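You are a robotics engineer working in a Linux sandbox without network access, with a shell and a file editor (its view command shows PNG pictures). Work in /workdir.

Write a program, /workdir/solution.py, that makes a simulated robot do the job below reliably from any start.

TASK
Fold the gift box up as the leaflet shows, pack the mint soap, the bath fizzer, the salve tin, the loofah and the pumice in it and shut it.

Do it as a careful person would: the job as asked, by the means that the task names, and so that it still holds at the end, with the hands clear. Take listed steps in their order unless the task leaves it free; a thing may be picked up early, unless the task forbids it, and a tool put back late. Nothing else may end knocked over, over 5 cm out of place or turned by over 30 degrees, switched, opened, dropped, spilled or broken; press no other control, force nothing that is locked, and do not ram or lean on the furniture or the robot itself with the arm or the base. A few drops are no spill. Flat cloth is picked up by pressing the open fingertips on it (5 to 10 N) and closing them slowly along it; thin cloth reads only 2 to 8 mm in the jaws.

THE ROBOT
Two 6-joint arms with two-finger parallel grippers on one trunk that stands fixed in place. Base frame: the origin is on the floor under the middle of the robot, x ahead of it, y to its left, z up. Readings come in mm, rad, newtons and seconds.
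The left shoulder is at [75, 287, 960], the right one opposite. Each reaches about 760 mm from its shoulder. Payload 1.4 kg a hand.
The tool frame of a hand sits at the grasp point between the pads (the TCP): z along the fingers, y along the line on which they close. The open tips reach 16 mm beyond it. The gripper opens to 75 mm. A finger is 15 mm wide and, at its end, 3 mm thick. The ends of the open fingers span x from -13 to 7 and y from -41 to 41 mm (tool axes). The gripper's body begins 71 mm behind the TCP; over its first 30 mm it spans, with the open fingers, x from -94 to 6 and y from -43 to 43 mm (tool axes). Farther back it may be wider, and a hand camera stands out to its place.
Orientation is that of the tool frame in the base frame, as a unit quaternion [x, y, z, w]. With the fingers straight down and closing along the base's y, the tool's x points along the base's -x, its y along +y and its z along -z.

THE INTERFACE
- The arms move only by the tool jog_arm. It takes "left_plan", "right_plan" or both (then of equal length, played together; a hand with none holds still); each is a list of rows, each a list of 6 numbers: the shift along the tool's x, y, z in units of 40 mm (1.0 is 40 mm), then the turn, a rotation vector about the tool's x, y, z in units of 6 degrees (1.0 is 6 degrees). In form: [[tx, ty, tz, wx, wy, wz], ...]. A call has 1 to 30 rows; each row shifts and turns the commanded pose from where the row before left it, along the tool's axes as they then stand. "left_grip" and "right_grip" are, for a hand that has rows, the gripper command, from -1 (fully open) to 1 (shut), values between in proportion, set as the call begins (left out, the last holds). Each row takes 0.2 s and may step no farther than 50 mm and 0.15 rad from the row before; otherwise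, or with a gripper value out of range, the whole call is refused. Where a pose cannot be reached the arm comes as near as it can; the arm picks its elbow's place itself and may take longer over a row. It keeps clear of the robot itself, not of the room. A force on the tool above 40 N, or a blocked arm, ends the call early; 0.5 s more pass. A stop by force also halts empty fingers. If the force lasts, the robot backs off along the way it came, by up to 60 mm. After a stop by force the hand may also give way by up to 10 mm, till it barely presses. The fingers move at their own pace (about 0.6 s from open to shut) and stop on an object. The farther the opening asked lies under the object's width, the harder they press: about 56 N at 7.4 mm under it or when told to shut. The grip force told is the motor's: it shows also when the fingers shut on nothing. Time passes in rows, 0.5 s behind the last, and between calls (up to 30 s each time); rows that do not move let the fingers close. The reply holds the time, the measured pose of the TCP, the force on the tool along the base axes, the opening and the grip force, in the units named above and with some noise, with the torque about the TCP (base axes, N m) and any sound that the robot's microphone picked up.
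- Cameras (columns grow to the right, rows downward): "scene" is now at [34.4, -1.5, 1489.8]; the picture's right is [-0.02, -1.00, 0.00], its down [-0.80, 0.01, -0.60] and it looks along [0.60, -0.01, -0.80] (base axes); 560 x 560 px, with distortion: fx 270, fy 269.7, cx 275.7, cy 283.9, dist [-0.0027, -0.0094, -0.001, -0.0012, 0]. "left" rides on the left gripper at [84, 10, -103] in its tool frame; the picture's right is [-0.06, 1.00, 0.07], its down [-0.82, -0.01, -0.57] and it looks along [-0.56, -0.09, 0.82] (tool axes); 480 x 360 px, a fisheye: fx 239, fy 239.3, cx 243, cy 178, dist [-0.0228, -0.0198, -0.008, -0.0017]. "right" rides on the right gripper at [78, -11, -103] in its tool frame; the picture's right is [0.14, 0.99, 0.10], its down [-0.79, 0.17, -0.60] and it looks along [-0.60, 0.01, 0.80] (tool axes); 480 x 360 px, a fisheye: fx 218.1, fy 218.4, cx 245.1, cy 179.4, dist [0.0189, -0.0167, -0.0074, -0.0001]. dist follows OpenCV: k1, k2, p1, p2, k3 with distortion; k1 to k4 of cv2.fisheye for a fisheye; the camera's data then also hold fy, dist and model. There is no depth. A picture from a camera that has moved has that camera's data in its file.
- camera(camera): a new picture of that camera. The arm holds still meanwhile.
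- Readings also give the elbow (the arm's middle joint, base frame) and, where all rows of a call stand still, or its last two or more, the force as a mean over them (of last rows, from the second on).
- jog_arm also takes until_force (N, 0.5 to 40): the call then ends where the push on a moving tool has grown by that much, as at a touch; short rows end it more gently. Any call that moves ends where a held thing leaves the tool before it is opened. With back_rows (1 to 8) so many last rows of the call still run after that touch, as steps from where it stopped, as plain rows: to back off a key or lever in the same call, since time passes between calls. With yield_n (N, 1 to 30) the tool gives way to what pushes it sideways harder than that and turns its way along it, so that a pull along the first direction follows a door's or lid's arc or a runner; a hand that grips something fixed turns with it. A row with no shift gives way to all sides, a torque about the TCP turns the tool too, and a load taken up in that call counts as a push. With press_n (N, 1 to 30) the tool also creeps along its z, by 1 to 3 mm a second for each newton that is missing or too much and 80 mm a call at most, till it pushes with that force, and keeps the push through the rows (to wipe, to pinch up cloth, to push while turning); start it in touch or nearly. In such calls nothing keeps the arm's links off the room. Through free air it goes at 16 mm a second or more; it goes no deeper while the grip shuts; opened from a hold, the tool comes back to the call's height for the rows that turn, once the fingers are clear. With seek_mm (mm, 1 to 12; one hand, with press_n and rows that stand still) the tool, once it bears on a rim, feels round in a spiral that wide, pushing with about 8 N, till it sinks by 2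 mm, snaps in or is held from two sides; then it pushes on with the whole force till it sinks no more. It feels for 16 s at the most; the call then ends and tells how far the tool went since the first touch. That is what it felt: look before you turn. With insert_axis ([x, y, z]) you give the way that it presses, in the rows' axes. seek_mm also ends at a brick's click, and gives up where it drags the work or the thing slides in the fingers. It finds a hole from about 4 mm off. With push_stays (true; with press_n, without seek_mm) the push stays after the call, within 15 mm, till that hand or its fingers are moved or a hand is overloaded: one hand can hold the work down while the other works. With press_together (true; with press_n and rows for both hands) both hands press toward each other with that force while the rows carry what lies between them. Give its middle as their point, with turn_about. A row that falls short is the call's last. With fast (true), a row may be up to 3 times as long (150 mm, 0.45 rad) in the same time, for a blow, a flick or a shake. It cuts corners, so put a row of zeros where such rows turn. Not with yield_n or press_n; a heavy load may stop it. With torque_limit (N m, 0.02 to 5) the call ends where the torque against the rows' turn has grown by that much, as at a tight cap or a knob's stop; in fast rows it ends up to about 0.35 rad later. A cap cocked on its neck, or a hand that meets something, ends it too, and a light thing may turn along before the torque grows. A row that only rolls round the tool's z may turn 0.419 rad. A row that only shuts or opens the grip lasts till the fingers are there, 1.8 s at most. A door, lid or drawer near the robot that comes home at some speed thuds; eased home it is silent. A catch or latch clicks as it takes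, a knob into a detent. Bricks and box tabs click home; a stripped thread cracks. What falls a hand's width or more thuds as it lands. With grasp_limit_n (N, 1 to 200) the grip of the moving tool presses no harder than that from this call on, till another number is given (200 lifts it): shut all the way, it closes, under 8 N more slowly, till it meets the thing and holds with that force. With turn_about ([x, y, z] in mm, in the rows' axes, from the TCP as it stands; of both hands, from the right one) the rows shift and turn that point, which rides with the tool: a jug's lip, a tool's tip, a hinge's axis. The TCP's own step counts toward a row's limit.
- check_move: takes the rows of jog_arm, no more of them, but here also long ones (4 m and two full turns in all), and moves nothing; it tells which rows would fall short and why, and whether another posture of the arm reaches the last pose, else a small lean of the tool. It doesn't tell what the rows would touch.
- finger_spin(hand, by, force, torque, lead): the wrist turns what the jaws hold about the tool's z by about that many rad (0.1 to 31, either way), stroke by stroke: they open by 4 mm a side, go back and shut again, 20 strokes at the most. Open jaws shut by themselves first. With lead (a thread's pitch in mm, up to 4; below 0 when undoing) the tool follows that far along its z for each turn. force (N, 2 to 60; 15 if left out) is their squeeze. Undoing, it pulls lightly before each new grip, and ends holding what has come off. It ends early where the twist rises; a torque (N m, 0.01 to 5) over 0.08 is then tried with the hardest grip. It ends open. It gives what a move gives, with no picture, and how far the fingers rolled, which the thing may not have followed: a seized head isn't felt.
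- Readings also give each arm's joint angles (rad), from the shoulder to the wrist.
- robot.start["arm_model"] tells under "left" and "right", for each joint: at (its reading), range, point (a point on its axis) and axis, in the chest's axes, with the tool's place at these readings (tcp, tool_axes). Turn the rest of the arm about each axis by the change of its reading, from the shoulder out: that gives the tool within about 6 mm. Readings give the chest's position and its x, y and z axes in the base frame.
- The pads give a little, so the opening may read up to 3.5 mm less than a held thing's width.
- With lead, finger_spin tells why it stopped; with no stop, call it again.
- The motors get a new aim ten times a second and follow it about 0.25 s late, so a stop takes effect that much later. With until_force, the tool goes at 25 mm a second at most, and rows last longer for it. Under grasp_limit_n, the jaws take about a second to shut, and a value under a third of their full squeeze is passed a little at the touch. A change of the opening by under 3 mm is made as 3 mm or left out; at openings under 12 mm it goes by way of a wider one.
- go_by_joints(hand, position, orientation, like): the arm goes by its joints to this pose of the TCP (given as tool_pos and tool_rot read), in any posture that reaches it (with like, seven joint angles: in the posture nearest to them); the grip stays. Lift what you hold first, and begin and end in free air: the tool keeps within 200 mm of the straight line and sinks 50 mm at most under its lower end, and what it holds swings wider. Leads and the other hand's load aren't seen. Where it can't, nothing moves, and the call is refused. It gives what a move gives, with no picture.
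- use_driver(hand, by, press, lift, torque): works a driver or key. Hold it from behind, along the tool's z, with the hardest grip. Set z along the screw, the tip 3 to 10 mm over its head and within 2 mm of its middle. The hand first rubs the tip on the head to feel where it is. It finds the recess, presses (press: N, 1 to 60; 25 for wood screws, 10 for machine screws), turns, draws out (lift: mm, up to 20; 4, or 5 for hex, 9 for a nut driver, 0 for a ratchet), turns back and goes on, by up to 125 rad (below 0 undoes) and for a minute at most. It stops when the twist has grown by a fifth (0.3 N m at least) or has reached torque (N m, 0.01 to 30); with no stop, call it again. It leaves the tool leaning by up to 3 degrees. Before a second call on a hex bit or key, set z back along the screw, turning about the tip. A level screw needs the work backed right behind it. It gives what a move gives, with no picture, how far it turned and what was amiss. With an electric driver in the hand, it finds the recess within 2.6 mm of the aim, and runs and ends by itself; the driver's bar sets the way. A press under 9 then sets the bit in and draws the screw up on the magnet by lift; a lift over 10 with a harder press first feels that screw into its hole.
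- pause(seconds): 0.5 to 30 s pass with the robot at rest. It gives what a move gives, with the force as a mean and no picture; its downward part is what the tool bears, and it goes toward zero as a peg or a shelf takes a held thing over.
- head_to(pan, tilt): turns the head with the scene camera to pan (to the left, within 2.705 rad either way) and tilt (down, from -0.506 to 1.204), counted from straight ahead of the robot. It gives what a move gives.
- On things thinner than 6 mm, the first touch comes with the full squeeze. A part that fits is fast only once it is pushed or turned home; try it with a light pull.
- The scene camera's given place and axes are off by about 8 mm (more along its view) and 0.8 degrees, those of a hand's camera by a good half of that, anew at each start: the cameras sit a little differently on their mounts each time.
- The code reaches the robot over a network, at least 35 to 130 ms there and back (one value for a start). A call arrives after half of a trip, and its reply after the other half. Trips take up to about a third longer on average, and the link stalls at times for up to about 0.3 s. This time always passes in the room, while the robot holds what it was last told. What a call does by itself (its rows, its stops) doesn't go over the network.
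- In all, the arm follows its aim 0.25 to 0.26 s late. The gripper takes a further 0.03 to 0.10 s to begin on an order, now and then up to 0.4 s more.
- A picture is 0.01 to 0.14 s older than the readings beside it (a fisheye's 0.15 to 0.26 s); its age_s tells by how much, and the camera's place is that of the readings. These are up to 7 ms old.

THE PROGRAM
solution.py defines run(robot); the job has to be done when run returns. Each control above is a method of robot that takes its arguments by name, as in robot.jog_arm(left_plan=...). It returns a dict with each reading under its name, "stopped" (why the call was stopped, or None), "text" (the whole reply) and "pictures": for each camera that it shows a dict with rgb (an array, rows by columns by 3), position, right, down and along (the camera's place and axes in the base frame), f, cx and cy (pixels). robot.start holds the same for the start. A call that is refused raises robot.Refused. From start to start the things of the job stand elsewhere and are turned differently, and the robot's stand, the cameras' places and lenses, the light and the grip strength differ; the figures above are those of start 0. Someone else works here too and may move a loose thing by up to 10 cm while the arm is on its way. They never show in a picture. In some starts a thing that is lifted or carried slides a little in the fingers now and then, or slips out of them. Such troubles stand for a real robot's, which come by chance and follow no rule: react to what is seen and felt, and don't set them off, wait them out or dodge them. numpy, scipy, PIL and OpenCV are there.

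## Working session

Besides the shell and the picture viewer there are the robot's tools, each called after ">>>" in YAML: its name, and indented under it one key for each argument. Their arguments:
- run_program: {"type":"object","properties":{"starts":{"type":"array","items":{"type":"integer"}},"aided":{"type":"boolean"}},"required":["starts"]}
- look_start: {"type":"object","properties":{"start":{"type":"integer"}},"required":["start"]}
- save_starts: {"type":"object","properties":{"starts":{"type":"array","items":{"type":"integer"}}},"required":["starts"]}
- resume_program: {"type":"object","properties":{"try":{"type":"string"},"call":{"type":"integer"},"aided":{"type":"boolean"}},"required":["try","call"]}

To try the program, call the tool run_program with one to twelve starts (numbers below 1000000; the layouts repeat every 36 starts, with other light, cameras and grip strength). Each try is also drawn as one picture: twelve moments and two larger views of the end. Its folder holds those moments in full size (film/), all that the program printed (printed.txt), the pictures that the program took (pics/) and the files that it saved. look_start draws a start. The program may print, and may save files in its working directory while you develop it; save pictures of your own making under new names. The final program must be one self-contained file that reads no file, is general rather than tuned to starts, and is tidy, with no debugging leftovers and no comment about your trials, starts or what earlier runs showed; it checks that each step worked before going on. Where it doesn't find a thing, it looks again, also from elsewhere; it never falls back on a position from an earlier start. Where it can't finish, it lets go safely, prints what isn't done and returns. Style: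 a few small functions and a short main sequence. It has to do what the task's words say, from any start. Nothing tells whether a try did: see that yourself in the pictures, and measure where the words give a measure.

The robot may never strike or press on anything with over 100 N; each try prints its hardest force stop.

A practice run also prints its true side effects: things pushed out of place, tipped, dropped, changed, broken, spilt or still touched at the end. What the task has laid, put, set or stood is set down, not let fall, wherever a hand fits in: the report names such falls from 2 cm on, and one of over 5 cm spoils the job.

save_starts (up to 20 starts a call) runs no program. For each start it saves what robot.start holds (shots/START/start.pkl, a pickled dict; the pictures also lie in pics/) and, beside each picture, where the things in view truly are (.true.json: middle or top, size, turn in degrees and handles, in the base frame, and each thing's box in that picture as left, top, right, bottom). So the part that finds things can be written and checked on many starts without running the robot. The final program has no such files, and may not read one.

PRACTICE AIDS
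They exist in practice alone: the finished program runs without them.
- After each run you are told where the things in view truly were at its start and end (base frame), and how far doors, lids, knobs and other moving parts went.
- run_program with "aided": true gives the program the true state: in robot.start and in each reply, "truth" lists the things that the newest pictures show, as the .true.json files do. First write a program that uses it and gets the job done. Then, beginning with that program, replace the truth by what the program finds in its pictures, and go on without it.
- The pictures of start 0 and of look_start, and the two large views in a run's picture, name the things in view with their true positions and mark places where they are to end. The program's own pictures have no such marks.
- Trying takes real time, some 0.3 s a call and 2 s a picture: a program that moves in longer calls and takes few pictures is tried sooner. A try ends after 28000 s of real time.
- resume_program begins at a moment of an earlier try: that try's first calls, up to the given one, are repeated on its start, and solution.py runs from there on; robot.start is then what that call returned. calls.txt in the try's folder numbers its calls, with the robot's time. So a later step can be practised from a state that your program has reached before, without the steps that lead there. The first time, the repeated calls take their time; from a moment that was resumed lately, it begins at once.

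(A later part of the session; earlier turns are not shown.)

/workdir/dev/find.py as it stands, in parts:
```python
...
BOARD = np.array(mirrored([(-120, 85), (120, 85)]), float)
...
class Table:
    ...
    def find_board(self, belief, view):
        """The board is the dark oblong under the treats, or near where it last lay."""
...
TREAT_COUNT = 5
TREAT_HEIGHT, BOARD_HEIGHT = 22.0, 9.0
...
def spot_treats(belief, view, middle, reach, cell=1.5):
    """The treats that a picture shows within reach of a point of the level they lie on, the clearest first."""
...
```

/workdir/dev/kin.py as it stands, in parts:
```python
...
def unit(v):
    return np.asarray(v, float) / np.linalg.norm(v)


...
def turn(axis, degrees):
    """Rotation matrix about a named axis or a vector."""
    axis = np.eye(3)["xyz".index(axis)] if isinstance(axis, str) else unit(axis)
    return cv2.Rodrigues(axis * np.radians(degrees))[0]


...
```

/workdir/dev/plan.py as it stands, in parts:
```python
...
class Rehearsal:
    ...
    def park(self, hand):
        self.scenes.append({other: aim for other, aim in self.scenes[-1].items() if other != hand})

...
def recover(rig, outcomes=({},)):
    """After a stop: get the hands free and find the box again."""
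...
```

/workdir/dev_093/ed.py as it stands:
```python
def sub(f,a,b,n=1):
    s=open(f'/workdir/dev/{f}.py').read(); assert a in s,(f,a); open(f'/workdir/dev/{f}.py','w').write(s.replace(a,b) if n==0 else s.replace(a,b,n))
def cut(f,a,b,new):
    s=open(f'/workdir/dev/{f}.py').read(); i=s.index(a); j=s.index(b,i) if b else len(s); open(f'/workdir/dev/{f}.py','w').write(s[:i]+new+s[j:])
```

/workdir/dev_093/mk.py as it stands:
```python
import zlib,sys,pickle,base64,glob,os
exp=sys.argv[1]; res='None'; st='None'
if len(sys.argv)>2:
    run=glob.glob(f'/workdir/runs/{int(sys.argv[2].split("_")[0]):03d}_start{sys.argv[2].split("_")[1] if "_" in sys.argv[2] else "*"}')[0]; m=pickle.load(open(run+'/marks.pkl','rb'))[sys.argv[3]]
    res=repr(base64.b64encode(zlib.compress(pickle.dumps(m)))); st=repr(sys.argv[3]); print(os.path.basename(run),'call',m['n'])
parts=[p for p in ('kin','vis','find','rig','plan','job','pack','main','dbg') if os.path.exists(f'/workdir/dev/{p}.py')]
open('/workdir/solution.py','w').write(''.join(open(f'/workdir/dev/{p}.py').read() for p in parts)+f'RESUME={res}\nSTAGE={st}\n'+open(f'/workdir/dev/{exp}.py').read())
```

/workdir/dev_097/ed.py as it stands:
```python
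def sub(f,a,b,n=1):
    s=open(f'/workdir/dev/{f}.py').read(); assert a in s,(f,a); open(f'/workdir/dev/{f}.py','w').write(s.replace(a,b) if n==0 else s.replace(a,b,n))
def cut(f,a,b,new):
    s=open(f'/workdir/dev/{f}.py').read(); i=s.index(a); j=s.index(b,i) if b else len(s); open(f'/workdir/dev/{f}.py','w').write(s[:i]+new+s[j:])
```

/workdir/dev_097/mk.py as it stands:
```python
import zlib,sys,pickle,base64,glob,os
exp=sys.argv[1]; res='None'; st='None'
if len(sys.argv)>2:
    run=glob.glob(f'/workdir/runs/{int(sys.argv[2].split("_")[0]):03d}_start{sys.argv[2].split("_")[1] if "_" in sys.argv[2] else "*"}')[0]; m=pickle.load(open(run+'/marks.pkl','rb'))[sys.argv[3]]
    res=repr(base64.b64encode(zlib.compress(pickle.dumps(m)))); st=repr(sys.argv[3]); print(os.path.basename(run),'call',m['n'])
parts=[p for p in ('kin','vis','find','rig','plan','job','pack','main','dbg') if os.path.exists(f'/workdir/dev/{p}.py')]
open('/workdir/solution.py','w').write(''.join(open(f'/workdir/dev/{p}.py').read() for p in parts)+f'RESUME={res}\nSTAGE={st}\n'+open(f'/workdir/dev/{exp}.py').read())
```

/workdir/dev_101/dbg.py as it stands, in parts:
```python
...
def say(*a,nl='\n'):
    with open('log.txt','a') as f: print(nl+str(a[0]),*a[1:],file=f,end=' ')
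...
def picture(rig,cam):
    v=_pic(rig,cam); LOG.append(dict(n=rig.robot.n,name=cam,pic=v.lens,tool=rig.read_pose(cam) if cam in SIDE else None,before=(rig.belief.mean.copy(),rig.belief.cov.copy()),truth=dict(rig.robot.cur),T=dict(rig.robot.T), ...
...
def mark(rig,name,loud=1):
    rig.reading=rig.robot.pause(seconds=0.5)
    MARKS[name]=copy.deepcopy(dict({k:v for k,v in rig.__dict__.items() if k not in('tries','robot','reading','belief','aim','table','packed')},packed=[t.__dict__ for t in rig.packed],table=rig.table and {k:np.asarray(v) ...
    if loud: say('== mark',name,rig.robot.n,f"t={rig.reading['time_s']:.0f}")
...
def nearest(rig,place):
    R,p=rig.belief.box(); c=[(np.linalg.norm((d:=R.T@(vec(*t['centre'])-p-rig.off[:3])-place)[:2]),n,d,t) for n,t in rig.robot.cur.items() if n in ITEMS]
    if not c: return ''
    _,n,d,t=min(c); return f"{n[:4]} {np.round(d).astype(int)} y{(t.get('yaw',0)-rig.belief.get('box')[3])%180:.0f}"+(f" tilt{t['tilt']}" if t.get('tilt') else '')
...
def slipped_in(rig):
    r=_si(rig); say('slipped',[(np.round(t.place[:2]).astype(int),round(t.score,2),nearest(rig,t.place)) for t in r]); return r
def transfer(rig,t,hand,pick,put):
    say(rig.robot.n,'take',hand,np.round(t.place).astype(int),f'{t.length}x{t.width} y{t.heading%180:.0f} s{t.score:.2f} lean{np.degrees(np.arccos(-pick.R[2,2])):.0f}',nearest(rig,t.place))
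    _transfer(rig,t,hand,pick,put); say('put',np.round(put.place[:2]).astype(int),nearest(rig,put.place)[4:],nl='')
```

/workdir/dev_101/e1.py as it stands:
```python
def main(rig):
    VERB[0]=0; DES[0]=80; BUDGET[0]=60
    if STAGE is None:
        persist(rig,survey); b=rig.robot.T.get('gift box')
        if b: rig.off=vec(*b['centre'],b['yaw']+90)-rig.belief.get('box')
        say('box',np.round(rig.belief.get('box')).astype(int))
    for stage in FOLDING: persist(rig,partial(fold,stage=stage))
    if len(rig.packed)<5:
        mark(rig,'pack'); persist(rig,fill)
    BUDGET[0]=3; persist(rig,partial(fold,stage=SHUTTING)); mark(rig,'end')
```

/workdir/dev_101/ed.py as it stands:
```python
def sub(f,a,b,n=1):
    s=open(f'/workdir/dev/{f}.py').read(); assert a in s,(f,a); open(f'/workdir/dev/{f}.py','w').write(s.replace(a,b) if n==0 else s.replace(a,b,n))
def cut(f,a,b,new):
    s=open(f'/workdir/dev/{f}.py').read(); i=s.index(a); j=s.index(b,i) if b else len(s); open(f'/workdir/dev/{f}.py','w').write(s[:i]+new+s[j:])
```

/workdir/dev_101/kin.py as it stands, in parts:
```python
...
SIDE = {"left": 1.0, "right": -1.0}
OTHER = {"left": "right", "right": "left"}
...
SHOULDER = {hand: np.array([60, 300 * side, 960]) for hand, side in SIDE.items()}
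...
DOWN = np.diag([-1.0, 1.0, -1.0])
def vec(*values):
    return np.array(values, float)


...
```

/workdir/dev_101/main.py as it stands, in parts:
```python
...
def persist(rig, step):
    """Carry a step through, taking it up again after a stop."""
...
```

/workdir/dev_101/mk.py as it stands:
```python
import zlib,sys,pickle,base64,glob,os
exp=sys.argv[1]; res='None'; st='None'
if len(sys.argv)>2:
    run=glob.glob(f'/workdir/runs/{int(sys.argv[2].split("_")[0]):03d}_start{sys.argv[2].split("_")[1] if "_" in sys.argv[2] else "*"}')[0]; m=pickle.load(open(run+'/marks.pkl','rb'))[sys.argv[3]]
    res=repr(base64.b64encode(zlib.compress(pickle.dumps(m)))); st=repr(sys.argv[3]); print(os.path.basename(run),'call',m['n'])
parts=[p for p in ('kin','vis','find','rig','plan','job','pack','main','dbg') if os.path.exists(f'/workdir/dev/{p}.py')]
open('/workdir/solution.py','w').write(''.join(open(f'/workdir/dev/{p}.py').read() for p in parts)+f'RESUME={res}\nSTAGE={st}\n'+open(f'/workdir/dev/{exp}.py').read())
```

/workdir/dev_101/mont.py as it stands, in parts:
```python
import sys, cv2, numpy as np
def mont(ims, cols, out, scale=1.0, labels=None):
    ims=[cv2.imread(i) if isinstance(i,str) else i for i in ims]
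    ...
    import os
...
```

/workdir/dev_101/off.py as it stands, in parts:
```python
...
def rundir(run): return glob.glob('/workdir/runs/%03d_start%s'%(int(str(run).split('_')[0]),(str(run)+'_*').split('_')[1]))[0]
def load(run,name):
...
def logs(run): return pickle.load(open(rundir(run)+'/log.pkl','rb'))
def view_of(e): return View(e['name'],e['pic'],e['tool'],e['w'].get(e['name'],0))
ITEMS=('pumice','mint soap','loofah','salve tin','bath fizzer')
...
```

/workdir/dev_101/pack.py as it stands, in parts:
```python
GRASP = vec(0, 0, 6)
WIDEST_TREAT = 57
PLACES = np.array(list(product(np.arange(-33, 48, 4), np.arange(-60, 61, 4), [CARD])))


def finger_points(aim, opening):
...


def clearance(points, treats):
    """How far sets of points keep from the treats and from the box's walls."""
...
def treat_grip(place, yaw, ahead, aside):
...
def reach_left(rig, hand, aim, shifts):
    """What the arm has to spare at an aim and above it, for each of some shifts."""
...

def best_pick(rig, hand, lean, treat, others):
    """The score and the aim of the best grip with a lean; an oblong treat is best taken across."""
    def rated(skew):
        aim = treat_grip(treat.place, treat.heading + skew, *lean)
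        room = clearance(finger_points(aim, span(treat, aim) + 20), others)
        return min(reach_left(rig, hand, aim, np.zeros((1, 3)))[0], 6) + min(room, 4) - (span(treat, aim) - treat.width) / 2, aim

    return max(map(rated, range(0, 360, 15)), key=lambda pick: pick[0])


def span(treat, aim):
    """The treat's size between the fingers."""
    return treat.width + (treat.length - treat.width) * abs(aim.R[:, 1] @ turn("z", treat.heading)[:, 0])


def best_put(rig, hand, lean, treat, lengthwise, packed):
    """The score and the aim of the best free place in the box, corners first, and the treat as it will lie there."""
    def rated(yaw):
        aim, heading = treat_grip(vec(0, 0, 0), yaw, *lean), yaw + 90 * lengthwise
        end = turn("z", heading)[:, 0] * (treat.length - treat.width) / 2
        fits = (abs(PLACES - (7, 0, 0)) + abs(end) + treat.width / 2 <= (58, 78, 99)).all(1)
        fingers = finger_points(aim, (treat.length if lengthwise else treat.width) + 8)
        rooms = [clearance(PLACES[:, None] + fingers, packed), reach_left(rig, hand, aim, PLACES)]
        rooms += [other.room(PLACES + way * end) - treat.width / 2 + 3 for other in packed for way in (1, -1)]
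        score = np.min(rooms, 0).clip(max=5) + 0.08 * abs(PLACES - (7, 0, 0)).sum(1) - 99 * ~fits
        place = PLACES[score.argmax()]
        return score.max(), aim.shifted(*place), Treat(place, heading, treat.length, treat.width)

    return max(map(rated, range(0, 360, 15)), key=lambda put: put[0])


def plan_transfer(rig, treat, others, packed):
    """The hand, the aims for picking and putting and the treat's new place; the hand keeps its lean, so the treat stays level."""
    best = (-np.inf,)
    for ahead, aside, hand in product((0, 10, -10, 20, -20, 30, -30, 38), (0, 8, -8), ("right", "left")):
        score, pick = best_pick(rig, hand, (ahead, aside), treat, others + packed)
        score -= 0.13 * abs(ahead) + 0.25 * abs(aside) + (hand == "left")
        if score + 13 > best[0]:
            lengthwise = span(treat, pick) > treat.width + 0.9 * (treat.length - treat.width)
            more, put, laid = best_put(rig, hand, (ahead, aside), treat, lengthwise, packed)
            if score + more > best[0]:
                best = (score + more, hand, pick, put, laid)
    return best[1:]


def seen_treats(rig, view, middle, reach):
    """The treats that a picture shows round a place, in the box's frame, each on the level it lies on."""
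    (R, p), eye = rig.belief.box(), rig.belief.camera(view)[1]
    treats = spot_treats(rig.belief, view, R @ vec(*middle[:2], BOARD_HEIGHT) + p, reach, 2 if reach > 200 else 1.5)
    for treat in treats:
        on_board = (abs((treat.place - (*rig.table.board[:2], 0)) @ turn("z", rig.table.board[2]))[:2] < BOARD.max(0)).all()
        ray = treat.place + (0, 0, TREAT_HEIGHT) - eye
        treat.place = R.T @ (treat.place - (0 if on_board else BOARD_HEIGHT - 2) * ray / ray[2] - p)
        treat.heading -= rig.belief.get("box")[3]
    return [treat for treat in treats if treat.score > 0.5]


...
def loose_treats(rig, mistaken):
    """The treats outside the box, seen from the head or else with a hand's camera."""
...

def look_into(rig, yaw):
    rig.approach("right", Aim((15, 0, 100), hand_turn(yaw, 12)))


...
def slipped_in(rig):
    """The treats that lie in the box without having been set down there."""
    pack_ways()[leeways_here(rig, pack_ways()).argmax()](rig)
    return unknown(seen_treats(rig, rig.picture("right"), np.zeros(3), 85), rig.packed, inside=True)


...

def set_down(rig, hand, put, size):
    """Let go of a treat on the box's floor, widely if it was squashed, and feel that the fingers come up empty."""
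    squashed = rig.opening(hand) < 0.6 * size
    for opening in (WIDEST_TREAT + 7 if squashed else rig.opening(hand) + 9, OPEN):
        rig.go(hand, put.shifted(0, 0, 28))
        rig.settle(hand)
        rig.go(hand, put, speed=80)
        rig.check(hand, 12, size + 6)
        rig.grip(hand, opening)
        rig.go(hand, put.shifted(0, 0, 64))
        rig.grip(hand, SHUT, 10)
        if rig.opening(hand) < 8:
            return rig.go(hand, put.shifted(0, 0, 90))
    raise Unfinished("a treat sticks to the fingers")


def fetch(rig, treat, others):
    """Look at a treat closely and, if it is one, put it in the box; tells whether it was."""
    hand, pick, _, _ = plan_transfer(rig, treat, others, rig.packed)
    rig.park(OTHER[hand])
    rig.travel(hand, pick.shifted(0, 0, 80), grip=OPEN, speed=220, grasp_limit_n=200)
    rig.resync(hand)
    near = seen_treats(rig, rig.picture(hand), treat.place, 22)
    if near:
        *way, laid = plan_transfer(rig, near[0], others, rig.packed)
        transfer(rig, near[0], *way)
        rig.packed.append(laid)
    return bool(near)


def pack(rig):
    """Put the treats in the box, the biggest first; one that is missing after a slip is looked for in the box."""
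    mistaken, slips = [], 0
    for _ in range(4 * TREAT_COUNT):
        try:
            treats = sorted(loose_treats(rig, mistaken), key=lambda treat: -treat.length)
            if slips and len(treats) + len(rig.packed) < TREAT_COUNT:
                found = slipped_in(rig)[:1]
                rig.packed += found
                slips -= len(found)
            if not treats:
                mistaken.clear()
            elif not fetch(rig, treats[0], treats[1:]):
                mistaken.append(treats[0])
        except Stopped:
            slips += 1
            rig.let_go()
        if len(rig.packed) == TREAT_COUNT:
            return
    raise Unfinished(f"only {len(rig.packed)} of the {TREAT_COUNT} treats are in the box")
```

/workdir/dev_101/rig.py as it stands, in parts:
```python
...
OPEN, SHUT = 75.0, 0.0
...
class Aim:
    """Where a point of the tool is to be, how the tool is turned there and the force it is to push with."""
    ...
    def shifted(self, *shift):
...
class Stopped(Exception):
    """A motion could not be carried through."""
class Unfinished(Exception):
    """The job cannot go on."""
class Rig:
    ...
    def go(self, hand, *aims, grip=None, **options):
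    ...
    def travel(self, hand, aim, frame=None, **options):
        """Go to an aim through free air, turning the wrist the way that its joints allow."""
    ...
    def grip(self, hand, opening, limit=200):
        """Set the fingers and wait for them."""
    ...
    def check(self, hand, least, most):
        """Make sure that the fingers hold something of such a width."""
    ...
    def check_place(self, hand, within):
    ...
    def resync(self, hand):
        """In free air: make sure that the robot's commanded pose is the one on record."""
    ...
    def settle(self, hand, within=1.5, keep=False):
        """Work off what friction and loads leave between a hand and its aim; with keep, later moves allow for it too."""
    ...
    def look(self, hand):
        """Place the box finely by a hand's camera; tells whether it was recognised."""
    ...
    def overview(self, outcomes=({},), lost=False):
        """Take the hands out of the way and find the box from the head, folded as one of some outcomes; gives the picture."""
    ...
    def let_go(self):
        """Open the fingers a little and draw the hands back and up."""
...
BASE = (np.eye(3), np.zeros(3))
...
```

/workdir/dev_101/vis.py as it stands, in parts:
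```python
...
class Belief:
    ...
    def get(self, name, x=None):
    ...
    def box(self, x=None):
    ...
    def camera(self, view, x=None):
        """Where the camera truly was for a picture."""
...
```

```bash
cd /workdir && python3 - <<'E'
exec(open('/workdir/dev/ed.py').read())
sub('pack','WIDEST_TREAT = 57\n','WIDEST_TREAT = 57\nEASY_REACH = 580\n')
cut('pack','def plan_transfer','def seen_treats','''def plan_packing(rig, treat, others):
    """The hand, the aims for picking and putting and the treat's place in the box; the hand keeps its lean, so the treat stays level."""
    best = (-np.inf,)
    for ahead, aside, hand in product((0, 10, -10, 20, -20, 30, -30), (0, 8, -8), ("right", "left")):
        score, pick = best_pick(rig, hand, (ahead, aside), treat, others + rig.packed)
        if score + 13 > best[0]:
            lengthwise = span(treat, pick) > treat.width + 0.9 * (treat.length - treat.width)
            more, put, laid = best_put(rig, hand, (ahead, aside), treat, lengthwise)
            if score + more > best[0]:
                best = (score + more, hand, pick, put, [laid])
    return best[1:]


def plan_drawing_near(rig, treat, others):
    """The like for only moving a far treat to the near part of its board."""
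    R, p = rig.belief.box()
    middle = vec(*rig.table.board[:2], p[2] + BOARD_HEIGHT)
    place = R.T @ (middle + 45 * unit((SHOULDER["right"] - middle) * (1, 1, 0)) - p)
    _, pick = max((best_pick(rig, "right", (ahead, 0), treat, others) for ahead in (25, 32, 38, 43)), key=lambda pick: pick[0])
    return "right", pick, pick.shifted(*(place - treat.place)), []


def beyond_reach(rig, treat):
    """How much too far off a treat lies for either hand to take it with little lean."""
    R, p = rig.belief.box()
    return max(min(np.linalg.norm((R @ treat.place + p - SHOULDER[hand])[:2]) for hand in SIDE) - EASY_REACH, 0)


''')
cut('pack','def best_pick','def span','''def best_pick(rig, hand, lean, treat, others):
    """The score and the aim of the best grip with a lean; an oblong treat is best taken across."""
    def rated(skew):
        aim = treat_grip(treat.place, treat.heading + skew, *lean)
        reach, size = reach_left(rig, hand, aim, np.zeros((1, 3)))[0], span(treat, aim)
        room = clearance(finger_points(aim, size + 20), others)
        return min(reach, 6, 3 * reach) + min(room, 4) - (size - treat.width) / 2 - awkward, aim

    awkward = np.abs(lean) @ (0.13, 0.25) + (hand == "left")
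    return max(map(rated, range(0, 360, 15)), key=lambda pick: pick[0])


''')
sub('pack','def best_put(rig, hand, lean, treat, lengthwise, packed):','def best_put(rig, hand, lean, treat, lengthwise):')
sub('pack','fingers, packed), reach_left','fingers, rig.packed), reach_left')
sub('pack','for other in packed for way','for other in rig.packed for way')
cut('pack','def transfer','def set_down','''def transfer(rig, treat, others, hand, pick, put):
    """Take a treat with a gentle grip, carry it over the wall and set it down."""
    size = span(treat, pick)
    spare = np.clip(clearance(finger_points(pick, size + 20), others) - 6, 0, 8)
    rig.go(hand, pick.shifted(0, 0, 28), grip=size + 20 + 2 * spare)
    rig.settle(hand)
    rig.go(hand, pick)
    rig.check_place(hand, 10)
    rig.grip(hand, SHUT, 10)
    rig.check(hand, 12, size + 6)
    rig.go(hand, pick.shifted(0, 0, 67 - treat.place[2]))
    rig.travel(hand, put.shifted(0, 0, 64))
    rig.look(hand)
    set_down(rig, hand, put, size)


''')
cut('pack','def fetch',None,'''def fetch(rig, treat, others):
    """Look at a treat closely, last from over the grip that will take it, and move it; tells whether it was one."""
    for _ in range(2):
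        hand, pick, put, laid = (plan_drawing_near if beyond_reach(rig, treat) else plan_packing)(rig, treat, others)
        rig.park(OTHER[hand])
        rig.travel(hand, pick.shifted(*(vec(0, 0, 40) - 40 * pick.R[:, 2])), grip=OPEN, speed=220, grasp_limit_n=200)
        rig.resync(hand)
        near = seen_treats(rig, rig.picture(hand), treat.place, 22)
        if not near:
            return False
        pick, treat = pick.shifted(*(near[0].place - treat.place)), near[0]
    transfer(rig, treat, others, hand, pick, put)
    rig.packed += laid
    return True


def pack(rig):
    """Put the treats in the box, big ones first and far ones last; one that is missing after a slip is looked for in the box."""
    mistaken, slips = [], 0
    for _ in range(4 * TREAT_COUNT):
        try:
            treats = sorted(loose_treats(rig, mistaken), key=lambda treat: (beyond_reach(rig, treat), -treat.length))
            if slips and len(treats) + len(rig.packed) < TREAT_COUNT:
                found = slipped_in(rig)[:1]
                rig.packed += found
                slips -= len(found)
            if not treats:
                mistaken.clear()
            elif not fetch(rig, treats[0], treats[1:]):
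                mistaken.append(treats[0])
        except Stopped:
            slips += 1
            rig.let_go()
        if len(rig.packed) == TREAT_COUNT:
            return
    raise Unfinished(f"only {len(rig.packed)} of the {TREAT_COUNT} treats are in the box")
''')
sub('dbg','def transfer(rig,t,hand,pick,put):','def transfer(rig,t,o,hand,pick,put):')
sub('dbg','_transfer(rig,t,hand,pick,put)','_transfer(rig,t,o,hand,pick,put)')
sub('e1',"mark(rig,'pack'); persist(rig,fill)","mark(rig,'pack'); persist(rig,fill); k=rig.packed; rig.packed=[]; slipped_in(rig); rig.park('right'); rig.packed=k")
sub('dbg',"say('slipped',[(np.round(t.place[:2]).astype(int),round(t.score,2),nearest(rig,t.place)) for t in r])","say('slipped',*['%.2f %s'%(t.score,nearest(rig,t.place)) for t in r])")
E
python3 dev/mk.py e1 100_21 pack; (OMP_NUM_THREADS=1 nohup python3 dev/dry.py > /tmp/dry.out 2>&1 &)
```

```text
100_start21 call 645
```

>>> resume_program:
  try: "100_start21"
  call: 645
  aided: true

```text
start 21: the program ran to its end; ended at 1504 s after 311 calls; force stops 0; side effects: none; picture: runs/102_start21/film.png
truly, at the start (base frame, mm): gift box middle [415.0, 214.0, 732.0], turned -58.0 degrees; mint soap middle [564.0, -181.0, 748.0], turned 158.0 degrees; gift box inside top [416.0, 215.0, 733.0], turned -58.0 degrees; bath fizzer middle [501.0, -150.0, 751.0], turned -165.0 degrees; salve tin middle [635.0, -131.0, 749.0], turned -101.0 degrees; loofah middle [567.0, -76.0, 750.0]; pumice middle [648.0, -41.0, 749.0], turned -48.0 degrees; gift box wall top middle [306.0, 145.0, 732.0], turned to -0.0 degrees (shut 90.0, open 0.0); gift box inner wall middle [282.0, 131.0, 732.0], turned to -0.0 degrees (shut 90.0, open 0.0); gift box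 front wall middle [329.0, 160.0, 732.0], turned to -0.0 degrees (shut 90.0, open 0.0); gift box right front ear middle [393.0, 57.0, 732.0], turned to -0.0 degrees (shut 90.0, open 0.0); gift box right side middle [479.0, 112.0, 732.0], turned to 0.0 degrees (shut 90.0, open 0.0); gift box left front ear middle [264.0, 262.0, 732.0], turned to -0.0 degrees (shut 90.0, open 0.0); gift box left side middle [350.0, 317.0, 732.0], turned to 0.0 degrees (shut 90.0, open 0.0); gift box back wall middle [500.0, 268.0, 732.0], turned to -0.0 degrees (shut 90.0, open 0.0); gift box right back ear middle [564.0, 166.0, 732.0], turned to 0.0 degrees (shut 90.0, open 0.0)
truly, at the end (base frame, mm): gift box middle [395.0, 55.0, 732.0], turned 8.0 degrees; mint soap middle [448.0, 38.0, 743.0], turned 174.0 degrees; gift box inside top [394.0, 56.0, 733.0], turned 8.0 degrees; bath fizzer middle [345.0, 24.0, 745.0], turned 173.0 degrees; salve tin middle [380.0, 89.0, 743.0], turned -48.0 degrees; loofah middle [333.0, 92.0, 744.0]; pumice middle [439.0, 97.0, 744.0], turned -62.0 degrees; folded teal t-shirt middle [210.0, 929.0, 740.0], turned 133.0 degrees
truly, parts that move: gift box wall top turns from 90 (shut) to 0 (open) degrees: -0 at the start, -0 to 98.1 on the way, 87.7 at the end; gift box inner wall turns from 90 (shut) to 0 (open) degrees: -0 at the start, -0 to 108.9 on the way, 91.4 at the end; gift box front wall turns from 90 (shut) to 0 (open) degrees: -0 at the start, -0 to 90.9 on the way, 89.4 at the end; gift box right front ear turns from 90 (shut) to 0 (open) degrees: -0 at the start, -24.2 to 146.5 on the way, 89.6 at the end; gift box right side turns from 90 (shut) to 0 (open) degrees: 0 at the start, 0 to 146.4 on the way, 90.7 at the end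; gift box left front ear turns from 90 (shut) to 0 (open) degrees: -0 at the start, -35.6 to 160 on the way, 89.6 at the end; gift box left side turns from 90 (shut) to 0 (open) degrees: 0 at the start, 0 to 150 on the way, 89.7 at the end; gift box back wall turns from 90 (shut) to 0 (open) degrees: -0 at the start, -1.8 to 88.9 on the way, 88.8 at the end
```

```bash
cd /workdir && dev/L 1 v; cat /tmp/dry.out
```

```text
##### 102_start21 
== mark pack 646 t=1036 
647 carry lr [240 39 45] > front=89 top=87/81 inner=92/99 back=22 flap=72 ls=89 lfe=90 lbe=91/98 lw=92 rs=91 rfe=90 rbe=91/97 rw=94 
664 carry lr [396 58 100] > 
691 take R [-269 -121 9] 53x35 y60 s0.62 lean20 mint [-2 -8 7] y58 put [-25 -48] [-2 -6 -5] y74 
720 take R [-226 -65 9] 44x44 y80 s0.89 lean0 bath [-4 -8 10] y95 put [-25 52] [0 1 -3] y75 
746 take R [-166 -146 9] 44x44 y80 s0.93 lean13 loof [-2 -5 9] y80 put [43 56] [-1 -2 -8] y80 
775 take R [-143 -233 9] 53x35 y40 s0.71 lean43 pumi [-5 -3 8] y32 put [-199 -117] [-1 9 -5] y34 
801 take R [-198 -100 9] 53x35 y30 s0.84 lean8 pumi [-4 -8 8] y33 put [35 -48] [-3 -8 -8] y19 
867 take R [-234 -203 9] 41x41 y80 s0.77 lean38 salv [1 -6 8] y159 put [-198 -118] [1 1 -5] y159 
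898 take R [-195 -112 9] 41x41 y80 s0.84 lean8 salv [-5 -5 8] y158 put [35 12] [-2 -3 -9] y34 
slipped 0.89 bath [-7 -6 11] y75 0.81 mint [-5 -6 9] y74 0.78 salv [-9 -5 9] y34 0.76 pumi [-8 0 10] y19 0.75 loof [-11 -8 10] y80 
924 shut L !! 942 row 4 (R hand): the held thing L the tool; the commande > back=89 lid=93 flap=87 
== mark end 956 t=1504 
carries [6, 5, 4, 5, 6, 12, 5, 6, 5, 7, 5, 6, 5, 6, 5, 5, 6, 5, 5, 5, 5, 7, 6, 8, 6, 10, 3, 6, 6, 6, 4, 6, 9, 6, 8, 5] time 58
```

```bash
cd /workdir && python3 - <<'E'
exec(open('/workdir/dev/off.py').read())
rig=load('102_21','end'); ims=[]
for e in logs('102_21'):
    if 815<e['n']<870:
        rig.belief.mean=e['before'][0]; v=view_of(e); R,p=rig.belief.box(); t=e['T']['salve tin']; c=R.T@(vec(*t['centre'])-p)
        f=spot_treats(rig.belief,v,vec(*t['centre'][:2],p[2]+9),380 if e['name']=='scene' else 150,2 if e['name']=='scene' else 1.5)
        print(e['n'],e['name'],e['where'][-2:],[(np.round(x.place[:2]).astype(int).tolist(),round(float(x.score),2)) for x in f[:7] if x.score>.45]); ims.append(cv2.resize(v.rgb[100:370,100:460] if e['name']=='scene' else v.rgb,(480,360))[...,::-1].astype(np.uint8))
print(rig.table.board); mont(ims[:6],3,'/tmp/a.png',0.8,['']*6)
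E
```

```text
820 scene ['loose_treats', 'overview'] [([439, 41], 0.74), ([429, 99], 0.69), ([327, 97], 0.55)]
823 right ['pack', 'loose_treats'] [([633, -130], 0.71)]
826 right ['pack', 'loose_treats'] [([634, -133], 0.67)]
830 right ['pack', 'fetch'] [([633, -133], 0.75)]
834 right ['pack', 'fetch'] [([633, -138], 0.71), ([597, -134], 0.55), ([624, -97], 0.53), ([664, -64], 0.48)]
837 scene ['loose_treats', 'overview'] [([439, 41], 0.74), ([429, 99], 0.69), ([327, 97], 0.55)]
840 right ['pack', 'loose_treats'] [([634, -132], 0.71)]
843 right ['pack', 'loose_treats'] [([634, -133], 0.68)]
847 right ['pack', 'fetch'] [([630, -136], 0.71), ([522, -272], 0.45)]
850 scene ['loose_treats', 'overview'] [([439, 41], 0.75), ([429, 99], 0.69), ([327, 97], 0.55)]
853 right ['pack', 'loose_treats'] [([633, -130], 0.76)]
856 right ['pack', 'loose_treats'] [([634, -133], 0.67)]
859 right ['pack', 'loose_treats'] [([632, -133], 0.75)]
863 right ['pack', 'fetch'] [([632, -136], 0.75)]
867 right ['pack', 'fetch'] [([632, -138], 0.76), ([549, -214], 0.5)]
[ 584. -100.   54.]
```

View /tmp/a.png

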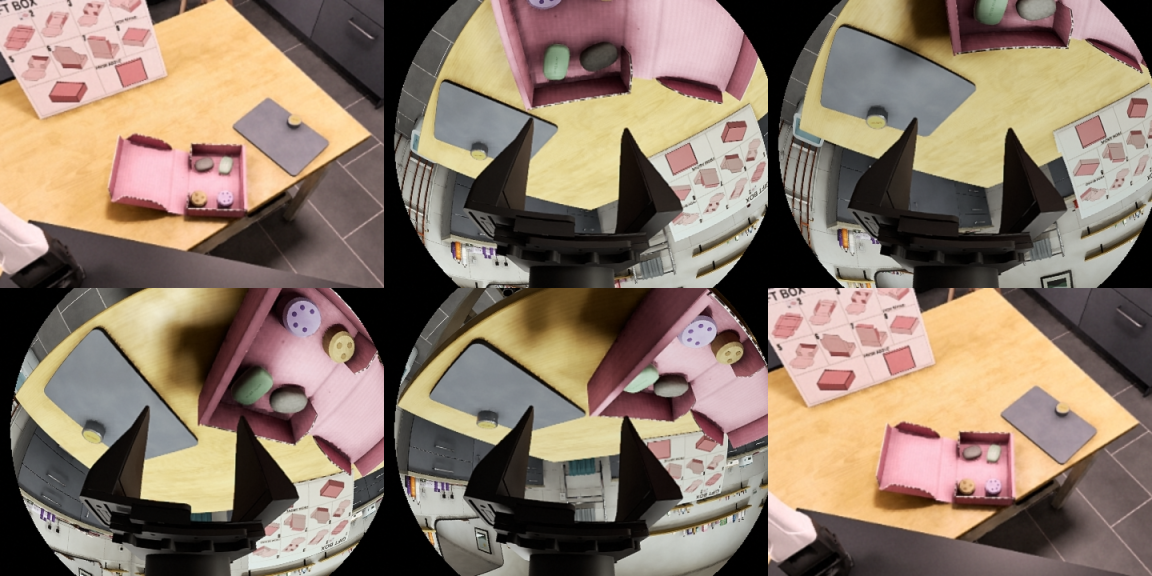

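```bash
cd /workdir && grep -ho " s0\.[0-9]* lean[0-9]* [a-z]*" runs/09[1-9]*/log.txt runs/100_start{52,24,25,26}/log.txt | sort | head -14 | tr '\n' ';'; echo; cat > /tmp/h8.py <<'E'
exec(open('/workdir/dev/off.py').read())
def one(r):
    M=pickle.load(open(rundir(r)+'/marks.pkl','rb')); rig=load(r,list(M)[-1]); out=[]
    for e in logs(r):
        if e['name']!='scene' and e['where'][-1] in('fetch','loose_treats','slipped_in') or e['name']=='scene' and 'loose_treats' in e['where']:
            rig.belief.mean=e['before'][0]; v=view_of(e); R,p=rig.belief.box(); board=R.T@(vec(*rig.table.board[:2],p[2])-p)
            C=np.array([R.T@(vec(*e['T'][n]['centre'])-p-e['off'][:3]) for n in ITEMS])
            if e['name']=='scene': f=seen_treats(rig,v,0.6*board,380)
            else: f=seen_treats(rig,v,R.T@(e['tool'][0]-p),120)
            out+=[(e['name']=='scene',np.linalg.norm((C-t.place)[:,:2],axis=1).min()<25,float(t.score),r,e['n'],t.place[:2].round().tolist()) for t in f]
    return out
if __name__=='__main__':
    from multiprocessing import Pool
    with Pool(2) as p: O=sum(p.map(one,['102_21','100_52','100_24','100_25','100_26','99_16','99_18','99_20','99_23','98_9','98_4','98_19'],1),[])
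    for sc in (True,False):
        for true in (True,False): print('scene' if sc else 'hand',true,np.histogram([o[2] for o in O if o[:2]==(sc,true)],[.5,.54,.58,.62,.66,.7,.75,.8,1])[0])
    print([o for o in O if not o[1] and o[2]>.62][:12])
E
OMP_NUM_THREADS=1 python3 /tmp/h8.py
```

```text
 s0.51 lean13 bath; s0.52 lean0 bath; s0.58 lean30 bath; s0.62 lean20 loof; s0.64 lean38 pumi; s0.64 lean8 loof; s0.65 lean21 pumi; s0.68 lean31 bath; s0.72 lean30 mint; s0.72 lean39 pumi; s0.76 lean30 loof; s0.76 lean30 pumi; s0.77 lean30 loof; s0.77 lean30 loof;
scene True [  7  10   8  21   8  38  49 171]
scene False [28 12  8  1  0  0  0  0]
hand True [ 4  8  9  3  9  8 10 56]
hand False [12 12  5  1  2  0  0  0]
[(False, np.False_, 0.681974482205179, '100_24', 736, [-127.0, -135.0]), (False, np.False_, 0.6885455250740051, '100_24', 776, [-123.0, -131.0]), (False, np.False_, 0.6437872184647454, '99_20', 761, [-32.0, 6.0]), (True, np.False_, 0.6314051151275635, '98_9', 760, [156.0, 147.0])]
```

```bash
cd /workdir && python3 - <<'E'
s=open('/tmp/h8.py').read()
s=s.replace("def one(r):","import inspect\nexec(inspect.getsource(seen_treats).replace('> 0.5]','> 0.38]'))\ndef one(r):").replace("t.place[:2].round().tolist())","t.place[:2].round().tolist(),float((BOARD.max(0)-abs((R@t.place+p-(*rig.table.board[:2],0))@turn('z',rig.table.board[2]))[:2]).min()))")
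s=s[:s.index('    for sc in')]+'''    for sc in (True,False):
        for true in (True,False): print('scene' if sc else 'hand',true,np.histogram([o[2] for o in O if o[:2]==(sc,true) and o[-1]>0],[.38,.42,.46,.5,.54,.58,.62,.66,.7,1])[0])
    print([(o[0],round(o[2],2),o[3],o[4],round(o[-1])) for o in O if not o[1] and o[2]>.48 and o[-1]>0][:16], sorted(round(o[-1]) for o in O if o[1] and o[-1]>0)[:20])
'''
open('/tmp/h8.py','w').write(s)
E
OMP_NUM_THREADS=1 python3 /tmp/h8.py
```

```text
scene True [  0   0   2   4   1   2   6   2 172]
scene False [12  4  1  0  0  0  0  0  0]
hand True [ 1  5  0  2  5  4  3  9 59]
hand False [28 15  6  4  5  2  0  2  0]
[(False, 0.56, '102_21', 687, 65), (False, 0.54, '102_21', 691, 65), (False, 0.54, '102_21', 771, 69), (False, 0.52, '102_21', 797, 12), (False, 0.51, '102_21', 867, 8), (False, 0.48, '100_52', 723, 19), (False, 0.55, '100_52', 746, 20), (False, 0.59, '100_52', 774, 21), (False, 0.59, '100_52', 774, 7), (False, 0.68, '100_24', 736, 19), (False, 0.69, '100_24', 776, 13), (False, 0.49, '100_25', 780, 27), (False, 0.5, '100_25', 854, 27), (False, 0.56, '100_26', 634, 12), (False, 0.52, '100_26', 634, 30)] [8, 14, 14, 14, 14, 15, 16, 18, 19, 19, 19, 20, 20, 20, 21, 21, 21, 21, 21, 21]
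```

```bash
cd /workdir && python3 - <<'E'
exec(open('/workdir/dev/ed.py').read())
cut('pack','def seen_treats','def look_into','''def seen_treats(rig, view, middle, reach, least):
    """The treats that a picture shows clearly enough round a place, in the box's frame, each on the level it lies on."""
    (R, p), eye = rig.belief.box(), rig.belief.camera(view)[1]
    treats = spot_treats(rig.belief, view, R @ vec(*middle[:2], BOARD_HEIGHT) + p, reach, 2 if reach > 200 else 1.5)
    for treat in treats:
        on_board = (abs((treat.place - (*rig.table.board[:2], 0)) @ turn("z", rig.table.board[2]))[:2] < BOARD.max(0)).all()
        ray = treat.place + (0, 0, TREAT_HEIGHT) - eye
        treat.place = R.T @ (treat.place - (0 if on_board else BOARD_HEIGHT - 2) * ray / ray[2] - p)
        treat.heading -= rig.belief.get("box")[3]
        treat.score += 0.1 * on_board
    return sorted((treat for treat in treats if treat.score > least), key=lambda treat: -treat.score)


def overlaps(treat, others):
    return sum(other.room(treat.place) < 0 for other in others)


def unknown(treats, known=(), inside=False):
    """Those of some treats, inside or else outside the box, that are none of the known ones."""
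    return [treat for treat in treats if not overlaps(treat, known) and (abs(treat.place[:2]) < (85, 105)).all() == inside]


def loose_treats(rig, failed):
    """The treats outside the box, seen from the head or else with a hand's camera; untried, near and big ones first."""
    view = rig.overview()
    rig.table.find_board(rig.belief, view)
    R, p = rig.belief.box()
    board = R.T @ (vec(*rig.table.board[:2], p[2]) - p)
    treats = unknown(seen_treats(rig, view, 0.6 * board, 380, 0.63))
    for share in (1, 0.5, 0):
        if not unknown(treats, failed):
            rig.travel("right", Aim(p + R @ (share * board) + (40, 0, 150), DOWN), BASE, grip=OPEN)
            treats += unknown(seen_treats(rig, rig.picture("right"), share * board, 170, 0.66), treats)
    likeliest = sorted(treats, key=partial(overlaps, others=failed))[:TREAT_COUNT - len(rig.packed)]
    return sorted(likeliest, key=lambda treat: (overlaps(treat, failed), beyond_reach(rig, treat), -treat.length))


''')
sub('pack','np.zeros(3), 85), rig.packed','np.zeros(3), 80, 0.66), rig.packed')
cut('pack','def fetch',None,'''def fetch(rig, treat, *others):
    """Look at a treat closely, last from over the grip that will take it, and move it if it is one."""
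    sightings = 0
    for _ in range(2):
        hand, pick, put, laid = (plan_drawing_near if beyond_reach(rig, treat) else plan_packing)(rig, treat, others)
        rig.park(OTHER[hand])
        rig.travel(hand, pick.shifted(*(vec(0, 0, 40) - 40 * pick.R[:, 2])), grip=OPEN, speed=220, grasp_limit_n=200)
        rig.resync(hand)
        for near in seen_treats(rig, rig.picture(hand), treat.place, 22, 0.58)[:1]:
            pick, treat, sightings = pick.shifted(*(near.place - treat.place)), near, sightings + 1
    if not sightings:
        raise Stopped("the treat is not there")
    transfer(rig, treat, others, hand, pick, put)
    rig.packed += laid


def pack(rig):
    """Put the treats in the box; one that is missing after a failed try may have slipped into it."""
    failed = []
    for _ in range(4 * TREAT_COUNT):
        if len(rig.packed) >= TREAT_COUNT:
            return
        treats = loose_treats(rig, failed)
        if failed and len(treats) + len(rig.packed) < TREAT_COUNT:
            rig.packed += slipped_in(rig)[:1]
        try:
            if treats:
                fetch(rig, *treats)
        except Stopped:
            failed.append(treats[0])
            recover(rig)
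    raise Unfinished(f"only {len(rig.packed)} of the {TREAT_COUNT} treats are in the box")
''')
sub('pack','treat, others + rig.packed)','treat, [*others, *rig.packed])')
sub('dbg',"say('slipped',*['%.2f %s'%(t.score,nearest(rig,t.place)) for t in r])","say('slipped',*['%.0f%s'%(100*t.score,nearest(rig,t.place)[:1]) for t in r])")
E
python3 dev/mk.py e1
```

```text
(no output)
```

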